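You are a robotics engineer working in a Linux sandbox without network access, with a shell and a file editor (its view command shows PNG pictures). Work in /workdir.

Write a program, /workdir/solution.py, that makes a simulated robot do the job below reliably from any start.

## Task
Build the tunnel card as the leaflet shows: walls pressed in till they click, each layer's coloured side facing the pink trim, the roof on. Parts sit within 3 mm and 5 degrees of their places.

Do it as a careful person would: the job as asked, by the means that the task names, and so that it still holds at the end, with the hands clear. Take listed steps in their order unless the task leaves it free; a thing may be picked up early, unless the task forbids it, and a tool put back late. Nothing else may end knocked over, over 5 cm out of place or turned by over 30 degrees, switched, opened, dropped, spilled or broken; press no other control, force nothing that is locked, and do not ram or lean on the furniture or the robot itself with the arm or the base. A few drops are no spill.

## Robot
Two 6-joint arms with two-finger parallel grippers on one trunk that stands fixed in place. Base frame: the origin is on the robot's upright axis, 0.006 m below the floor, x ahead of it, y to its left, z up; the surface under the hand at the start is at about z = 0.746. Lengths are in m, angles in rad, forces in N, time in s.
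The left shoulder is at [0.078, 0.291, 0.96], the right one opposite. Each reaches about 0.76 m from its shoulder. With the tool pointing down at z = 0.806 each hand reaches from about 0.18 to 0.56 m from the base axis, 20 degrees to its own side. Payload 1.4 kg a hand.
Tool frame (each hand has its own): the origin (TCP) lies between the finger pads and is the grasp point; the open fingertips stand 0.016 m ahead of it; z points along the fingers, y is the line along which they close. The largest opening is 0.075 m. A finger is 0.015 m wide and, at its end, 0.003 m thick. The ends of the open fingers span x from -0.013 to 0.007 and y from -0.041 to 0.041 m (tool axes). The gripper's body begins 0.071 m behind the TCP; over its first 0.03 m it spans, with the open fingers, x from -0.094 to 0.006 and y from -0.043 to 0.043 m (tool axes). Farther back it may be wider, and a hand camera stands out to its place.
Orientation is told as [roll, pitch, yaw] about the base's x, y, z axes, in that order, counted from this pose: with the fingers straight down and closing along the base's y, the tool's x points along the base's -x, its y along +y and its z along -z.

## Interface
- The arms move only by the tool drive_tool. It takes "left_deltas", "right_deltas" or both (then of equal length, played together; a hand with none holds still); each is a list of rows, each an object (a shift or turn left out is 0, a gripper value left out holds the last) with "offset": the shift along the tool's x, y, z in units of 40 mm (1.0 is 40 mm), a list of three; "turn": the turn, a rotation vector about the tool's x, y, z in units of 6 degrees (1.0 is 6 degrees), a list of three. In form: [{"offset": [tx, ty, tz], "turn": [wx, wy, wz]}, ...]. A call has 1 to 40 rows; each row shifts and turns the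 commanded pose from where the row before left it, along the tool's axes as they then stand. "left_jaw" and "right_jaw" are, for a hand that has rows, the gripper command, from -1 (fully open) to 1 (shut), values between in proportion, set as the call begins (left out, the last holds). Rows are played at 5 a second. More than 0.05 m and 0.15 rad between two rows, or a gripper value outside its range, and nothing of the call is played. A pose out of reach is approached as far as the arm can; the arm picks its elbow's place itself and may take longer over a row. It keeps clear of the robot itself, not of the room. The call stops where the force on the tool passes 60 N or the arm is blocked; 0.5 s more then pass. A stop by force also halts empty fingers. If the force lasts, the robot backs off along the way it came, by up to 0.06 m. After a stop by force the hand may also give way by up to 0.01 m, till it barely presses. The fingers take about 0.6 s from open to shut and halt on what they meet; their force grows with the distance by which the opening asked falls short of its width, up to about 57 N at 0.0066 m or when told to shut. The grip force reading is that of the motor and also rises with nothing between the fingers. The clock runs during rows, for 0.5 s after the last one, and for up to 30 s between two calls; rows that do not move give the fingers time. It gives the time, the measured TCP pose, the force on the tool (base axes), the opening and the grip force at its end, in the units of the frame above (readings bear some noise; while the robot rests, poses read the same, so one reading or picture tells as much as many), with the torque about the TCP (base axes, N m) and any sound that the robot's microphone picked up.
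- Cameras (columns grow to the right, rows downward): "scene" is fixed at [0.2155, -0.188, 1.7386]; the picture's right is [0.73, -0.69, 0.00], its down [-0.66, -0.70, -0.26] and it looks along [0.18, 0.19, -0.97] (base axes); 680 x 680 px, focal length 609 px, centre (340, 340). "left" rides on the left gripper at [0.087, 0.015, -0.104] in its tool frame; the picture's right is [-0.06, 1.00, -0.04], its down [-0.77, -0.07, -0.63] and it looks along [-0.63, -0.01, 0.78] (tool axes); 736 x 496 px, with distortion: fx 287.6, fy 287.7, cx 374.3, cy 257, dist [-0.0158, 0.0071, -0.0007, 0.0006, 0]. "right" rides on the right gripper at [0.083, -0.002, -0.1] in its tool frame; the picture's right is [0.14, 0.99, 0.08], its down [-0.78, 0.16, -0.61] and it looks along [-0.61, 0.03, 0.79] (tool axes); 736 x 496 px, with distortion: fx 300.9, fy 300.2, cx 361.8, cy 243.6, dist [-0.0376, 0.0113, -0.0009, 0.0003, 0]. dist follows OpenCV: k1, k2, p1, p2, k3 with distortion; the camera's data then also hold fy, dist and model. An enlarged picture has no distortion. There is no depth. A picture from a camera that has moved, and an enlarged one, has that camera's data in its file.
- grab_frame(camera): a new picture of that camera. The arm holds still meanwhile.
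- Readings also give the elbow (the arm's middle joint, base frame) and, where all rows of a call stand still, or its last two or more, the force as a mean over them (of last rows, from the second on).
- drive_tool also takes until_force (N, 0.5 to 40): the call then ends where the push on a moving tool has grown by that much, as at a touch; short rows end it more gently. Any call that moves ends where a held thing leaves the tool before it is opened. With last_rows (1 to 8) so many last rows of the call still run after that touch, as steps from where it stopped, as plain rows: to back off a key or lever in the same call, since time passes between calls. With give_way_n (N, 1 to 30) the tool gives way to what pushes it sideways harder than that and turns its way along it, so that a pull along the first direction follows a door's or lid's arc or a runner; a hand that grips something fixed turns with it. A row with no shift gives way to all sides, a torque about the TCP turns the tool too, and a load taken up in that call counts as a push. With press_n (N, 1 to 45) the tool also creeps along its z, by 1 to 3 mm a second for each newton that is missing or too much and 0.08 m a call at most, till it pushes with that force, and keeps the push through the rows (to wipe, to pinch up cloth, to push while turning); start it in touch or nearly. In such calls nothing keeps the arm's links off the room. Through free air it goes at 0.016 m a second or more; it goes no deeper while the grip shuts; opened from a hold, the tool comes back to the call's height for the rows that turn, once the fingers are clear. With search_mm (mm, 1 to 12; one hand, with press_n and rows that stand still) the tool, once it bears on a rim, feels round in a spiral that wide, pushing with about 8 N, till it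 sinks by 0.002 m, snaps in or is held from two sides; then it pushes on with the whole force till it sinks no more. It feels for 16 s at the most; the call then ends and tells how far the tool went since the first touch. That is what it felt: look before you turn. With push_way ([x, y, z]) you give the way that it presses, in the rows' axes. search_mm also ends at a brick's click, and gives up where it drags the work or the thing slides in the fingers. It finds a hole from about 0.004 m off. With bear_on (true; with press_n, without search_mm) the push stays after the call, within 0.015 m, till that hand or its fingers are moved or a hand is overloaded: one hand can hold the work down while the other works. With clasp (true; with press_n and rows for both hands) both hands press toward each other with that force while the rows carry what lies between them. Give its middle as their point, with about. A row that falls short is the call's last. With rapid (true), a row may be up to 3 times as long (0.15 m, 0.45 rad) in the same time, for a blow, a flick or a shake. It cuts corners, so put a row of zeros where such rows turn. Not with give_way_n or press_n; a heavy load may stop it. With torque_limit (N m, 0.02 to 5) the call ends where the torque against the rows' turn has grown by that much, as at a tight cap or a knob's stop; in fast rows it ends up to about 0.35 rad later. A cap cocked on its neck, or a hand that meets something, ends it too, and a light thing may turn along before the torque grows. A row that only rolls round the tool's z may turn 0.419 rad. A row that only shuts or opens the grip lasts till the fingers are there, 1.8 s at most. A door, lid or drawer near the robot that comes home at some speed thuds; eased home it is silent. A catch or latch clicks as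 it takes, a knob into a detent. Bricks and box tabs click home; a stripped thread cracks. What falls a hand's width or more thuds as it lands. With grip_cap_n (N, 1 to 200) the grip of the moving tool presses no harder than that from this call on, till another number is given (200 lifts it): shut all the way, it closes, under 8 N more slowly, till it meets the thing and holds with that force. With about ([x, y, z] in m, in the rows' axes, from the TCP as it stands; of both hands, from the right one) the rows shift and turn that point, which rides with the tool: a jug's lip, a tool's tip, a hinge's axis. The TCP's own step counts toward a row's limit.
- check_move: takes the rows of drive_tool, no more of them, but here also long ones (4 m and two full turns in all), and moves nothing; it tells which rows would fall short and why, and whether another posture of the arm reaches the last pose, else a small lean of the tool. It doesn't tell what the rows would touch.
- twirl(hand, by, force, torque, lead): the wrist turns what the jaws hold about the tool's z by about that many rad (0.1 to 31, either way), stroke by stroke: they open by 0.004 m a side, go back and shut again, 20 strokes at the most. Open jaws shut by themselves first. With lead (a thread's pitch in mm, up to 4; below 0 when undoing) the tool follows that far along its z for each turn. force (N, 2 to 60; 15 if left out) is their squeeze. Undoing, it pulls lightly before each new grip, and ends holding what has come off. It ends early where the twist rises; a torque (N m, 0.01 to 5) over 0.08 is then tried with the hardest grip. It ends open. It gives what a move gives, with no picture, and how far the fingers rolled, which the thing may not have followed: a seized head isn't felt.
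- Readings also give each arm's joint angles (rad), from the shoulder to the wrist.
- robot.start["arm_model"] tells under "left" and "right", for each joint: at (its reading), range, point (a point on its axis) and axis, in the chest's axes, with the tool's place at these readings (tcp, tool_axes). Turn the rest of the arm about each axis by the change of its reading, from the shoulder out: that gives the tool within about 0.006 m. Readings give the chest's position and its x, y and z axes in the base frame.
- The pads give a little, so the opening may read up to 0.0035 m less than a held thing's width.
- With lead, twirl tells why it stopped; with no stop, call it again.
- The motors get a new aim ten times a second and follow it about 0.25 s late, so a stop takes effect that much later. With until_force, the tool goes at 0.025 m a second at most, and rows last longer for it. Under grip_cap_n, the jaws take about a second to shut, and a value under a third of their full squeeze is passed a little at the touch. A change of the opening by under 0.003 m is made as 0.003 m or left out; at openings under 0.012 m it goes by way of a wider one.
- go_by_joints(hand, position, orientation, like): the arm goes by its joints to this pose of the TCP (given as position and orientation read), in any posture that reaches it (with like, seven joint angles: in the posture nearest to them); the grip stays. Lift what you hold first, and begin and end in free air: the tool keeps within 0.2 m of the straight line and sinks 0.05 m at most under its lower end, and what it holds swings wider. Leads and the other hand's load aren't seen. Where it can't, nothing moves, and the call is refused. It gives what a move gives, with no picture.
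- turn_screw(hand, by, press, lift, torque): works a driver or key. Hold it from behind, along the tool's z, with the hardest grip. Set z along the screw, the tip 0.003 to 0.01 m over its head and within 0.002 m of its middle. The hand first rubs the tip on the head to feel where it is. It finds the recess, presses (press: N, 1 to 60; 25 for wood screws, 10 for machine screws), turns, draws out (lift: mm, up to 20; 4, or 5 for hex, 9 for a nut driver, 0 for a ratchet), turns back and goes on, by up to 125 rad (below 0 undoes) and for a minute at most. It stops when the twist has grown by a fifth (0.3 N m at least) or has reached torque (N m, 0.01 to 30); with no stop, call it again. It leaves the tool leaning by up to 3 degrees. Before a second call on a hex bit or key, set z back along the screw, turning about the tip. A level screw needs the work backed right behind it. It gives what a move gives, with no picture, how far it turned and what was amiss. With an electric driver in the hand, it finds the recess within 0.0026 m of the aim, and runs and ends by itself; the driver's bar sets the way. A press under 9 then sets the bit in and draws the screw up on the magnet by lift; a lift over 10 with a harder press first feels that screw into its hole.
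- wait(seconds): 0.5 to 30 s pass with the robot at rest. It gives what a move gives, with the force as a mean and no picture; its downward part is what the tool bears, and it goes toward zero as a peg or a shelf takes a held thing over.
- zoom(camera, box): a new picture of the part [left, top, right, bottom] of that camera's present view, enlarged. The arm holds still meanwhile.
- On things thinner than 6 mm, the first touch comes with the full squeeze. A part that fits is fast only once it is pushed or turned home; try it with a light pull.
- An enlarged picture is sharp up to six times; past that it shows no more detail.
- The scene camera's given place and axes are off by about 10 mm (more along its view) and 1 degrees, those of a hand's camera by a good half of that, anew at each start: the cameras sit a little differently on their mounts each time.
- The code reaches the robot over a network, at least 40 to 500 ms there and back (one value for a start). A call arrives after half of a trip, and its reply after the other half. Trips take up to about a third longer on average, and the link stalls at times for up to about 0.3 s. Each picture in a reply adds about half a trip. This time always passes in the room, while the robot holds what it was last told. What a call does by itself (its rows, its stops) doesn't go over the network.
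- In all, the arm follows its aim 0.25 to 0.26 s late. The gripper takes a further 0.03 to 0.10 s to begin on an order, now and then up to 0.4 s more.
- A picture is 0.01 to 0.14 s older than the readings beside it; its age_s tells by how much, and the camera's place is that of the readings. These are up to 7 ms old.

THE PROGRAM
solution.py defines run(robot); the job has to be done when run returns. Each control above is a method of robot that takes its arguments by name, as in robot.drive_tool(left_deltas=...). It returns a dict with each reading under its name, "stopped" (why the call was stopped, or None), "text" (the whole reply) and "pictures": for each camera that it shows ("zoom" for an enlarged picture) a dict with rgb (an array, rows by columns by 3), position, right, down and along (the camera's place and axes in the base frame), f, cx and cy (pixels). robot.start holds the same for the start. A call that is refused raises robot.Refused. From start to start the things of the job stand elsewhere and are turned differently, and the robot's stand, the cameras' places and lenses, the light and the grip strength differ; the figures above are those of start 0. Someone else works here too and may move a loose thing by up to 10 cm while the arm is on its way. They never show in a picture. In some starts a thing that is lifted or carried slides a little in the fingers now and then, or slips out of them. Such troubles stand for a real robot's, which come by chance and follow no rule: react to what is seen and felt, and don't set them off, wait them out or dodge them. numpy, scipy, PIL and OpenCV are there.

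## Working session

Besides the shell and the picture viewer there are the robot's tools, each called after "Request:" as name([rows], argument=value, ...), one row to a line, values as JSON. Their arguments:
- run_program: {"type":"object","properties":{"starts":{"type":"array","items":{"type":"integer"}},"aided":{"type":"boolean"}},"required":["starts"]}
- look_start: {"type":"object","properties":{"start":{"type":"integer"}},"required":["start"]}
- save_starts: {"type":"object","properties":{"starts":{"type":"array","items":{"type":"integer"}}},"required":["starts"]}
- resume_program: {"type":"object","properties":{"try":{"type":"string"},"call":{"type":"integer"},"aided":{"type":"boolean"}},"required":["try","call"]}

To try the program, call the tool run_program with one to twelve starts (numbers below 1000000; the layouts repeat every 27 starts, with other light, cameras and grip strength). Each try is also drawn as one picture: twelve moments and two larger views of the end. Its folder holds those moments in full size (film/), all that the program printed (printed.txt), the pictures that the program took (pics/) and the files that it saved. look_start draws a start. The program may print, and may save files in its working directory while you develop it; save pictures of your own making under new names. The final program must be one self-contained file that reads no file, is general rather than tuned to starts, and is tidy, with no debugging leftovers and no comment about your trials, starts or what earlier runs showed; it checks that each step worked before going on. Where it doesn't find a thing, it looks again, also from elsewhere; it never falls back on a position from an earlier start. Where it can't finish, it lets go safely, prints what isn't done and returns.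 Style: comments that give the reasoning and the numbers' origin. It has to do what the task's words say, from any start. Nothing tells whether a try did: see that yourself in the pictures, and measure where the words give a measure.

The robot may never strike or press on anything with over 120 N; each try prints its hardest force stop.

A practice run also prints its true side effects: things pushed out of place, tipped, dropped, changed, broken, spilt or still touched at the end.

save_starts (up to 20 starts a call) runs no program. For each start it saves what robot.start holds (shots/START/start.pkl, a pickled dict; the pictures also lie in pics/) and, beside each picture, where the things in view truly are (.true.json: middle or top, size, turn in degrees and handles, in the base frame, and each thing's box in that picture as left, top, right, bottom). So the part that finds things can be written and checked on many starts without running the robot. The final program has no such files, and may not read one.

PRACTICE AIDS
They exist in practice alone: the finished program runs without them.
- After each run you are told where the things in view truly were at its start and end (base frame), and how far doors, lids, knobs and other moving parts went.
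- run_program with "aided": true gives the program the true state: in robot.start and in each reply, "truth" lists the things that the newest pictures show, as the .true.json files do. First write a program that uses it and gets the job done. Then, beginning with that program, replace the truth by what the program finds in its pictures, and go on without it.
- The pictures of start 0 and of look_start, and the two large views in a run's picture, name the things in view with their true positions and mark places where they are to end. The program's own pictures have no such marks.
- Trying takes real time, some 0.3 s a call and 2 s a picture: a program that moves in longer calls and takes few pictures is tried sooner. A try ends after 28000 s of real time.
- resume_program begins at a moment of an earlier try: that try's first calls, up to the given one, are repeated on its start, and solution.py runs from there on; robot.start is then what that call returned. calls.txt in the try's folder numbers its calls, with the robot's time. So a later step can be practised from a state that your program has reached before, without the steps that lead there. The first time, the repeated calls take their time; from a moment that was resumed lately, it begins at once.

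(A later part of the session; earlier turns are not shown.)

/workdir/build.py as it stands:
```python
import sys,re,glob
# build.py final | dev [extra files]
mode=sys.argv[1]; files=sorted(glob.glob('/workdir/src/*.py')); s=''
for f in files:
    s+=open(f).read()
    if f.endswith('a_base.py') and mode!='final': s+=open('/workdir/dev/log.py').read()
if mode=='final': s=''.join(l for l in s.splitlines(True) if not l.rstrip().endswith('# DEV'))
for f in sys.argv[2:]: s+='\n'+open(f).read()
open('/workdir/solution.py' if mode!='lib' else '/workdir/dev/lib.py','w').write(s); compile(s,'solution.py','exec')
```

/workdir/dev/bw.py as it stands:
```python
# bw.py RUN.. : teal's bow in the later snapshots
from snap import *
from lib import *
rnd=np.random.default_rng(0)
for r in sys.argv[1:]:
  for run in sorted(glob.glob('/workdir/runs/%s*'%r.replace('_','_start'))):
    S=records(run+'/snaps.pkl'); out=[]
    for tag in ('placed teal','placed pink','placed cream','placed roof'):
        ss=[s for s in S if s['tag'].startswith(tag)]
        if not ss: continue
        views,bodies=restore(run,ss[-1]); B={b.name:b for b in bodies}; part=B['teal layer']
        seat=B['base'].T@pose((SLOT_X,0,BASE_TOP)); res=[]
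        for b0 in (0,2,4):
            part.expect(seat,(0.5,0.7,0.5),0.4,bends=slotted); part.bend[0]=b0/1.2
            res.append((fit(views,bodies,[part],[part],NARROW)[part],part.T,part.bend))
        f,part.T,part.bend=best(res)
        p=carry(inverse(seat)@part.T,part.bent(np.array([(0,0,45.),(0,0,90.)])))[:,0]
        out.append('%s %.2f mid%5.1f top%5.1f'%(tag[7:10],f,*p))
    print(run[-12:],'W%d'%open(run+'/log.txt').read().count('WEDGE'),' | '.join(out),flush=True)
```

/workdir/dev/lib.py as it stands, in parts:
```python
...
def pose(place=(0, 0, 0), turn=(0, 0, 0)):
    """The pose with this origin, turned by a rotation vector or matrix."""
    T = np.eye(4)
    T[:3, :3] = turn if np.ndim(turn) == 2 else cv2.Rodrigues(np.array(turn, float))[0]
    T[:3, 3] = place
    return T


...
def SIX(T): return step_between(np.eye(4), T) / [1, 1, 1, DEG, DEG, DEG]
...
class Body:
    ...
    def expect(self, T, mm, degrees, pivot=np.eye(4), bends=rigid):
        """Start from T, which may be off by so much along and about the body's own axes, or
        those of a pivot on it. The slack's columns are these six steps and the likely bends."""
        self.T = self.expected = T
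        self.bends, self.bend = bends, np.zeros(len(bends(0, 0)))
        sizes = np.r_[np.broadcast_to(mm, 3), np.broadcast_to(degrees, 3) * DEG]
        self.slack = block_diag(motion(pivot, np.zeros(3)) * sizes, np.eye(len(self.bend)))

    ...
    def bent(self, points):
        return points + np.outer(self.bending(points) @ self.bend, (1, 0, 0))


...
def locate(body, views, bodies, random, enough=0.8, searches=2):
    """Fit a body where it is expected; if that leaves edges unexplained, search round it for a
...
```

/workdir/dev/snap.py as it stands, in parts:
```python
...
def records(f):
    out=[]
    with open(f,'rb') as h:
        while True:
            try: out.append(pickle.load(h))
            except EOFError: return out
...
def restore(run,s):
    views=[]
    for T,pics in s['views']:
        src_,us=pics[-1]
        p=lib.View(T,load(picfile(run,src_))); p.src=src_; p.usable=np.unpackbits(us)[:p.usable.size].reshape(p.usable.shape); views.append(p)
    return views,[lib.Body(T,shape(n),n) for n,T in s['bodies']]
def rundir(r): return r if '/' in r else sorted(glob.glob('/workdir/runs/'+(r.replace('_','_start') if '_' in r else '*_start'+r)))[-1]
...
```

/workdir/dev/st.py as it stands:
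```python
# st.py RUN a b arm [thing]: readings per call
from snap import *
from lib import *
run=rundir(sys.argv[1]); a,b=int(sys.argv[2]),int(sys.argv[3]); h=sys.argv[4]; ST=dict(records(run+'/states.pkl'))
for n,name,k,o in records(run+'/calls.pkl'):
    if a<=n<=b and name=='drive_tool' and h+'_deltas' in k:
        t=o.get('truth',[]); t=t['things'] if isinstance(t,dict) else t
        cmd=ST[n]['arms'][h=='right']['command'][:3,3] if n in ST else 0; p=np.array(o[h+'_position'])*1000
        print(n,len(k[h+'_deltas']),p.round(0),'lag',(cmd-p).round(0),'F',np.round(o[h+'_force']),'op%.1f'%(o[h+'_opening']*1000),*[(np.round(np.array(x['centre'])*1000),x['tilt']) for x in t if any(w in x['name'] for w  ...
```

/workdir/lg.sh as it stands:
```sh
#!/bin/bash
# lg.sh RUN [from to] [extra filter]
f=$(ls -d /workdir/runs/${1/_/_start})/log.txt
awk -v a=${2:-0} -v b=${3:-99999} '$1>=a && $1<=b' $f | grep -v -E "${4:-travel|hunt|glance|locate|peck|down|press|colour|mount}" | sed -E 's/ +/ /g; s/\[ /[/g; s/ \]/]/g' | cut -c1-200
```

```bash
cd /workdir && export OMP_NUM_THREADS=1 && R=$(ls -d runs/* | tail -1 | cut -c6-8); echo $R; python3 dev/sum.py $R; grep "heard: pop" runs/$R*/log.txt; cd dev; python3 bw.py $R
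```

```text
070
108 lef:0 P12/1/1 rig:0 P18/1/1 ora:0 s20 wide152(0.464) pur:0 c82 w180(0.82 -1 -1 -0 -0 0 2) s26 tea:0 c38 c38 c39 w266(0.87 0 1 -0 0 0 -2) s26 p277(0.91 0.1 2.1 0.3 0.1 -0.4 0.3) pin:0 s29 cre:1 s29 roo:0 P6/1/0
120 lef:0 P21/1/1 w73(0.84 3 0 -20 0 -2 0) rig:1 P21/1/1 ora:0 s20 w183(0.75 0 0 3 -0 -0 0) pur:0 s38 tea:0 c85 c85 c68 c68 c54 w293(0.88 4 -0 0 -0 -0 0) c54 pin:1 s29 cre:0 s29 w430(0.94 0 0 -4 2 -0 0) roo:0 P6/1/0
121 lef:0 P9/1/1 w68(0.85 2 -0 -4 -0 -1 -0) rig:0 P12/1/1 ora:1 s20 pur:1 s29 tea:0 c48 c36 c36 c33 c32 w301(0.85 4 0 -0 0 -0 1) s29 w333(0.52 11 1 -0 0 -0 6) w350(0.44 16 0 -1 1 0 1) w354(0.78 3 -0 -0 -0 -0 0) pin:2 s20 p396(0.83 -1.4 0.7 0.3 -0.1 0.3 0.3) cre:0 s29 roo:0 P6/1/0
124 wide10(0.274) lef:0 P9/1/1 w76(0.81 3 0 -7 0 -2 0) rig:0 P12/0/1 ora:1 s32 wide204(0.196) pur:0 c79 w231(0.74 -1 -0 -0 -0 -0 3) !231<purple layer has come out of its> wide237(0.447) wide237(0.393) wide237(0.332) w237(0.76 -0 10 -11 -3 -0 -2) w242(0.68 -0 -7 1 -1 1 1) w245(0.90 2 -4 10 4 -0 -1) w280(0.88 -3 0 0 0 0 -0) pur:2 c90 s20 p316(0.88 0.2 2.1 0.3 0.4 -0.6 0.7) tea:0 c89 w350(0.92 5 -0 -0 -0 -0 -0) c73 s29 p382(0.90 -0.6 1.3 0.1 -0.2 0.4 0.7) pin:0 c86 w411(0.70 -3 -0 0 0 0 2) !411<pink layer has come out of its> !417<base is not to be seen> !423<base is not to be seen> w429(0.83 3 0 -0 -0 -0 -2) w448(0.35 -2 1 -1 1 0 2) pin:1 c87 !467<pink layer has come out of its> !473<base is not to be seen>
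127 lef:1 P9/1/1 rig:1 P9/2/1 ora:3 s20 pur:0 s29 w276(0.80 -0 3 1 -0 -0 0) w294(0.36 -4 2 -7 6 -0 1) tea:2 c88 w332(0.87 3 0 -0 -0 -0 -0) c87 c87 s29 pin:0 s29 cre:0 s29 w485(0.94 -0 1 -11 1 0 -0) roo:0 P6/1/0
128 lef:0 P24/1/1 w77(0.80 2 -0 -7 -0 -2 -0) rig:0 P30/2/1 ora:0 s26 pur:0 s23 w227(0.75 -2 2 -0 -0 0 -0) tea:0 s26 w297(0.48 11 -4 -4 -2 -0 -1) pin:1 s29 cre:0 c89 !367<cream layer has come out of its> cre:0 s26 w469(0.91 -0 2 2 -0 1 1) roo:0 P6/1/0
131 lef:0 P24/1/1 rig:1 P39/3/1 ora:1 s20 w230(0.66 13 1 -1 -1 -1 1) pur:2 s29 tea:0 c86 s32 pin:0 s32 cre:0 s29 w454(0.92 -0 3 1 0 0 0) roo:0 P6/1/0
132 lef:0 P18/2/1 rig:0 P18/2/1 ora:0 s20 pur:0 s23 tea:0 s26 pin:0 s29 cre:0 s29 w416(0.94 -1 1 1 1 -1 2) roo:0 P6/1/0
133 lef:0 P15/1/1 rig:0 P21/1/1 ora:0 s20 pur:1 s29 tea:0 c85 w252(0.89 3 -0 -0 -0 -0 -1) c85 w257(0.86 3 7 2 0 -0 1) !257<teal layer has come out of its> w263(0.85 -3 -6 -2 -0 0 0) tea:0 c38 s26 pin:0 s29 cre:0 s29 roo:0 P6/0/0
134 lef:0 P3/0/1 rig:0 P3/0/1 ora:1 s20 pur:0 c82 s29 p230(0.96 0.3 -1.2 0.2 -0.1 0.1 -0.0) tea:0 s29 pin:0 s26 cre:1 s32 roo:0 P6/1/0
070_start108 W0 tea 0.94 mid -0.2 top -0.4 | pin 0.95 mid -0.1 top -0.1 | cre 0.90 mid  0.4 top -0.1 | roo 0.92 mid -2.0 top -0.1
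070_start120 W0 tea 0.95 mid  0.4 top  0.3 | pin 0.94 mid  1.9 top  1.5 | cre 0.96 mid  1.0 top  1.3 | roo 0.95 mid  0.6 top  1.3
070_start121 W0 tea 0.84 mid  3.1 top  3.4 | pin 0.91 mid  1.6 top  3.5 | cre 0.83 mid  2.8 top  3.6 | roo 0.79 mid  2.5 top  3.2
070_start124 W0 tea 0.85 mid  0.8 top  1.0
070_start127 W0 tea 0.93 mid  0.5 top  0.4 | pin 0.94 mid  0.1 top  0.2 | cre 0.90 mid  0.3 top  0.4 | roo 0.94 mid -1.6 top  0.1
070_start128 W0 tea 0.95 mid -0.1 top  0.1 | pin 0.92 mid  0.1 top -0.1 | cre 0.94 mid  0.1 top  0.2 | roo 0.95 mid -1.0 top  0.3
070_start131 W0 tea 0.95 mid  1.4 top  1.7 | pin 0.95 mid  0.7 top  1.5 | cre 0.95 mid  2.3 top  1.5 | roo 0.94 mid  1.1 top  1.5
070_start132 W0 tea 0.94 mid  0.4 top  0.3 | pin 0.96 mid  0.2 top  0.5 | cre 0.96 mid  0.5 top  0.5 | roo 0.95 mid  0.2 top  0.4
070_start133 W0 tea 0.95 mid  0.5 top  0.3 | pin 0.96 mid  0.2 top  0.5 | cre 0.95 mid  0.3 top  0.4 | roo 0.96 mid  0.1 top  0.3
070_start134 W0 tea 0.96 mid  1.6 top  2.1 | pin 0.94 mid  0.8 top  1.8 | cre 0.88 mid  1.4 top  1.9 | roo 0.95 mid  0.8 top  1.8
```

```bash
cd /workdir && export OMP_NUM_THREADS=1; ./lg.sh 070_124 218 245 'locate|travel' | cut -c1-210; cd dev; python3 st.py 070_124 220 240 right purple base;  cd ..; ./lg.sh 070_124 402 412 'locate|travel' | cut -c1-210; cd dev; python3 st.py 070_124 402 425 right pink base
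```

```text
218 389s peck -2.1 [-0.65 0.19 -3.91 0.15 0.55 -0.26] [10.3, -7.5, -0.3]
219 390s peck -3.7 [-1.79 0.41 -4.17 0.13 0.4 -0.29] [10.9, -5.9, 0.8]
220 392s peck -5.3 [-1.54 0.23 -4.35 0.01 0.37 -0.29] [1.2, -0.8, -0.1]
221 393s peck -6.9 [-0.17 -0.14 -8.92 -0.21 -0.04 -0.27] [10.4, -6.1, 0.6]
223 393s watch purple layer 0.942 [0.28 -0.13 -9.26 -0.15 -0.06 -0.12] slid [-0.61 0.06 0.07 -0.01 -0.01 0.16] base [-1.37 0.33 -0.01] bend 0.354
223 393s IN purple layer 0
228 400s CAUGHT purple layer 0 [-5.3, 4.4, 0.5] 86:0.9,-0.8,0.9 84:0.2,-0.1,2.1 82:0.6,-0.5,2.2 79:0.6,-0.7,2.4 79:3.7,-1.8,4.3
231 401s by parts [0.62 0.62 0.62 0.63 0.63 0.64 0.64 0.64]
231 401s by parts [0.4 0.4 0.41 0.41 0.41 0.41 0.42 0.43]
231 401s hunt tunnel 0.352 0.39 [-1.62 1.98 0.63 0.49 0.76 -0.48]
231 401s hunt tunnel 0.275 0.334 [-8.23 3.08 -0.27 0.68 1.02 5.4]
231 401s hunt tunnel 0.253 0.702 [3.49 -119.04 -3.29 2.74 -0.21 3.54]
231 401s hunt tunnel 0.232 0.41 [-5.3 -124.55 -0.1 0.3 0.46 -3.24]
231 401s hunt tunnel 0.217 0.298 [3.65 3.14 0.54 0.1 0.48 -5.23]
231 401s watch purple layer 0.736 [0.66 121.73 -11.98 0.15 0.32 -0.22] slid [-1.37 -0.46 -0.22 -0.17 -0.17 2.71] base [2.91 -119.08 3.42] bend 6.219
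231 401s TROUBLE the purple layer has come out of its grooves
236 432s glance right 0.914 [-1.02 -0.38 0.03 -0.19 0.21 0.09] 0.999
237 432s wide left 0.447 [0.1 1.69 0.36 -0.4 0.3 -0.31] 0.998
237 432s wide left 0.393 [-35.84 -24.96 -240.75 -11.68 16.7 -10.66] 0.998
237 432s by parts [0.31 0.31 0.32 0.32 0.32 0.33 0.33 0.33]
237 432s wide left 0.332 [5.43 -2.25 1.16 -0.11 -0.6 -1.68] 0.998
237 432s hunt tunnel 0.414 0.773 [-45.33 -55.22 0.46 0.13 -0.04 -3.83]
237 432s hunt tunnel 0.368 0.439 [-32.31 -55.18 0.09 0.83 -1.11 -8.63]
237 432s hunt tunnel 0.363 0.414 [-29.48 -60.27 2.2 1.43 -0.39 -14.35]
237 432s hunt tunnel 0.35 0.414 [-47.62 -54.33 -0.4 0.98 0.23 3.41]
237 432s hunt tunnel 0.343 0.529 [-45.07 -47.99 -1.31 -1.89 1.27 -3.39]
237 432s watch purple layer 0.757 [10.24 -15.18 -10.68 -3. -0.47 4.5] slid [-0.18 9.95 -11.46 -3.04 -0.41 -2.41] base [-45.45 -55. -3.78] bend 1.159
241 453s glance right 0.917 [0.46 -0.3 0.01 -0.05 0.03 0.] 0.998
242 453s glance left 0.663 [-0.88 0.1 0.23 -0.2 -0.29 0.03] 0.998
242 453s watch purple layer 0.684 [-9.61 -2.56 16.92 -1.61 0.7 1.04] slid [-0.36 -7.14 1.17 -1.22 0.71 0.91] base [-45.02 -54.84 -3.92] bend 0.963
245 458s by parts [0. 0.57 0.57 0.57 0.82]
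245 458s watch purple layer 0.901 [-10.27 2.25 12.11 4.28 -0.8 -0.93] slid [2.03 -3.91 9.99 4.37 -0.06 -1.24] base [-45.34 -55.12 -4.03] bend 0.35
233 8 [ 266. -301.  986.] lag [-3. -0.  2.] F [3. 0. 1.] op75.0 (array([ 520., -112.,  901.]), 5) (array([ 503., -102.,  773.]), 7)
235 8 [ 458. -308.  973.] lag [-1.  0.  2.] F [-6.  2. -3.] op75.0 (array([ 485., -194.,  902.]), 1) (array([ 462., -169.,  763.]), 0)
238 8 [ 264. -301.  988.] lag [-2. -0. -0.] F [ 4. -1.  1.] op75.0 (array([ 485., -195.,  902.]), 0) (array([ 462., -169.,  763.]), 0)
240 7 [ 391. -250.  957.] lag [1. 2. 1.] F [-2.  0.  0.] op75.0 (array([ 467., -176.,  928.]), 2) (array([ 462., -169.,  763.]), 0)
402 743s peck -3.9 [0.38 0.17 -4.51 -0.01 -0.15 0.21] [-6.2, -1.4, -1.8]
403 744s peck -5.5 [-0.36 -0.28 -5.52 -0.06 -0.09 0.11] [0.8, 0.7, 2.4]
404 745s peck -7.1 [0.23 -0.12 -6.43 -0.07 -0.09 0.11] [0.0, 1.1, 2.2]
406 745s watch pink layer 0.922 [0.1 0.51 -5.95 -0.06 -0.12 0.28] slid [0.27 0.04 -0.02 0.03 0.04 0.09] base [-44.74 -56.14 -4.74] bend 0.164
406 745s IN pink layer 0
408 749s CAUGHT pink layer 0 [2.0, -0.4, 4.5] 89:-0.4,0.2,0.5 86:5.9,2.0,0.6
411 750s watch pink layer 0.701 [-2.49 0.58 -9.26 0.2 0.51 1.64] slid [-2.51 -0.12 0.07 0.12 0.38 1.65] base [-44.89 -56.11 -4.75] bend 15.087
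411 750s TROUBLE the pink layer has come out of its grooves
402 2 [ 460. -170.  937.] lag [-0. -1. -0.] F [-6. -1. -2.] op2.3 (array([ 460., -169.,  904.]), 1) (array([ 462., -170.,  763.]), 0)
403 2 [ 459. -170.  936.] lag [ 0. -1. -1.] F [1. 1. 2.] op2.3 (array([ 460., -169.,  903.]), 1) (array([ 462., -170.,  763.]), 0)
404 2 [ 460. -170.  935.] lag [-0. -1. -1.] F [0. 1. 2.] op2.3 (array([ 460., -169.,  902.]), 1) (array([ 462., -170.,  763.]), 0)
407 2 [ 460. -170.  933.] lag [ 0. -1. -2.] F [-1. -0.  3.] op2.3 (array([ 460., -169.,  900.]), 0) (array([ 462., -170.,  763.]), 0)
408 2 [ 465. -170.  930.] lag [-5. -1. -2.] F [ 2. -0.  4.] op2.3 (array([ 463., -170.,  898.]), 18) (array([ 462., -170.,  763.]), 0)
409 3 [ 460. -169.  932.] lag [-3. -2. -1.] F [-0. -1.  1.] op2.3 (array([ 460., -169.,  899.]), 6) (array([ 462., -170.,  763.]), 0)
412 3 [ 461. -169.  943.] lag [-1. -0.  1.] F [-5. -3. -3.] op2.3 (array([ 463., -169.,  909.]), 1) (array([ 465., -163.,  769.]), 4)
414 3 [ 463. -170.  968.] lag [-0.  0.  1.] F [-5. -2. -4.] op2.3 (array([ 464., -169.,  935.]), 0) (array([ 465., -141.,  786.]), 16)
418 3 [ 463. -170.  980.] lag [0. 0. 1.] F [-6. -2. -5.] op2.3 (array([ 464., -170.,  946.]), 0) (array([ 465., -129.,  794.]), 22)
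420 2 [ 464. -168.  969.] lag [-2. -2.  1.] F [7. 2. 1.] op2.3 (array([ 465., -167.,  935.]), 1) (array([ 471., -136.,  786.]), 17)
424 3 [ 465. -168.  981.] lag [-0. -0. -0.] F [-7. -2. -3.] op2.3 (array([ 466., -168.,  948.]), 2) (array([ 475., -121.,  795.]), 25)
```

```bash
cd /workdir/dev && export OMP_NUM_THREADS=1 && cat > t17.py <<'E'
from snap import *
from lib import *
run=rundir('067_127'); S=records(run+'/snaps.pkl'); rnd=np.random.default_rng(0); ims=[]
for s in S[5:7]:
    views,bodies=restore(run,s); B={b.name:b for b in bodies}; part=B['teal layer']
    part.expect(part.T,(3,3,3),2,pose((0,0,60)),bends=slotted)
    f=locate(part,views,bodies,rnd,0.9,10)
    part.expect(part.T,(1,1,1),1,bends=slotted); f=locate(part,views,bodies,rnd,0.95,4)
    p=part.bent(np.array([(0,y,z) for z in (0.,45,90) for y in (60,22,-22,-60)]))[:,0].reshape(3,4)
    print(f,SIX(part.T),'\n',p)
E
python3 t17.py; python3 snap.py 067_127 5 6 -raw -s 1.2
```

```text
0.8756159887585957 [13.98 -2.14 62.19 -0.51 -0.99 -0.15] 
 [[ 0.44  0.77  0.32 -0.06]
 [ 0.    0.92  0.81  0.  ]
 [-0.06  0.97  1.2   0.44]]
0.8011554725001045 [ 11.87   0.48 116.05  -0.21   0.18   1.65] 
 [[-0.12  0.03 -0.65 -0.08]
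 [ 0.    0.4   0.07  0.  ]
 [-0.08  0.52  0.52 -0.12]]
```

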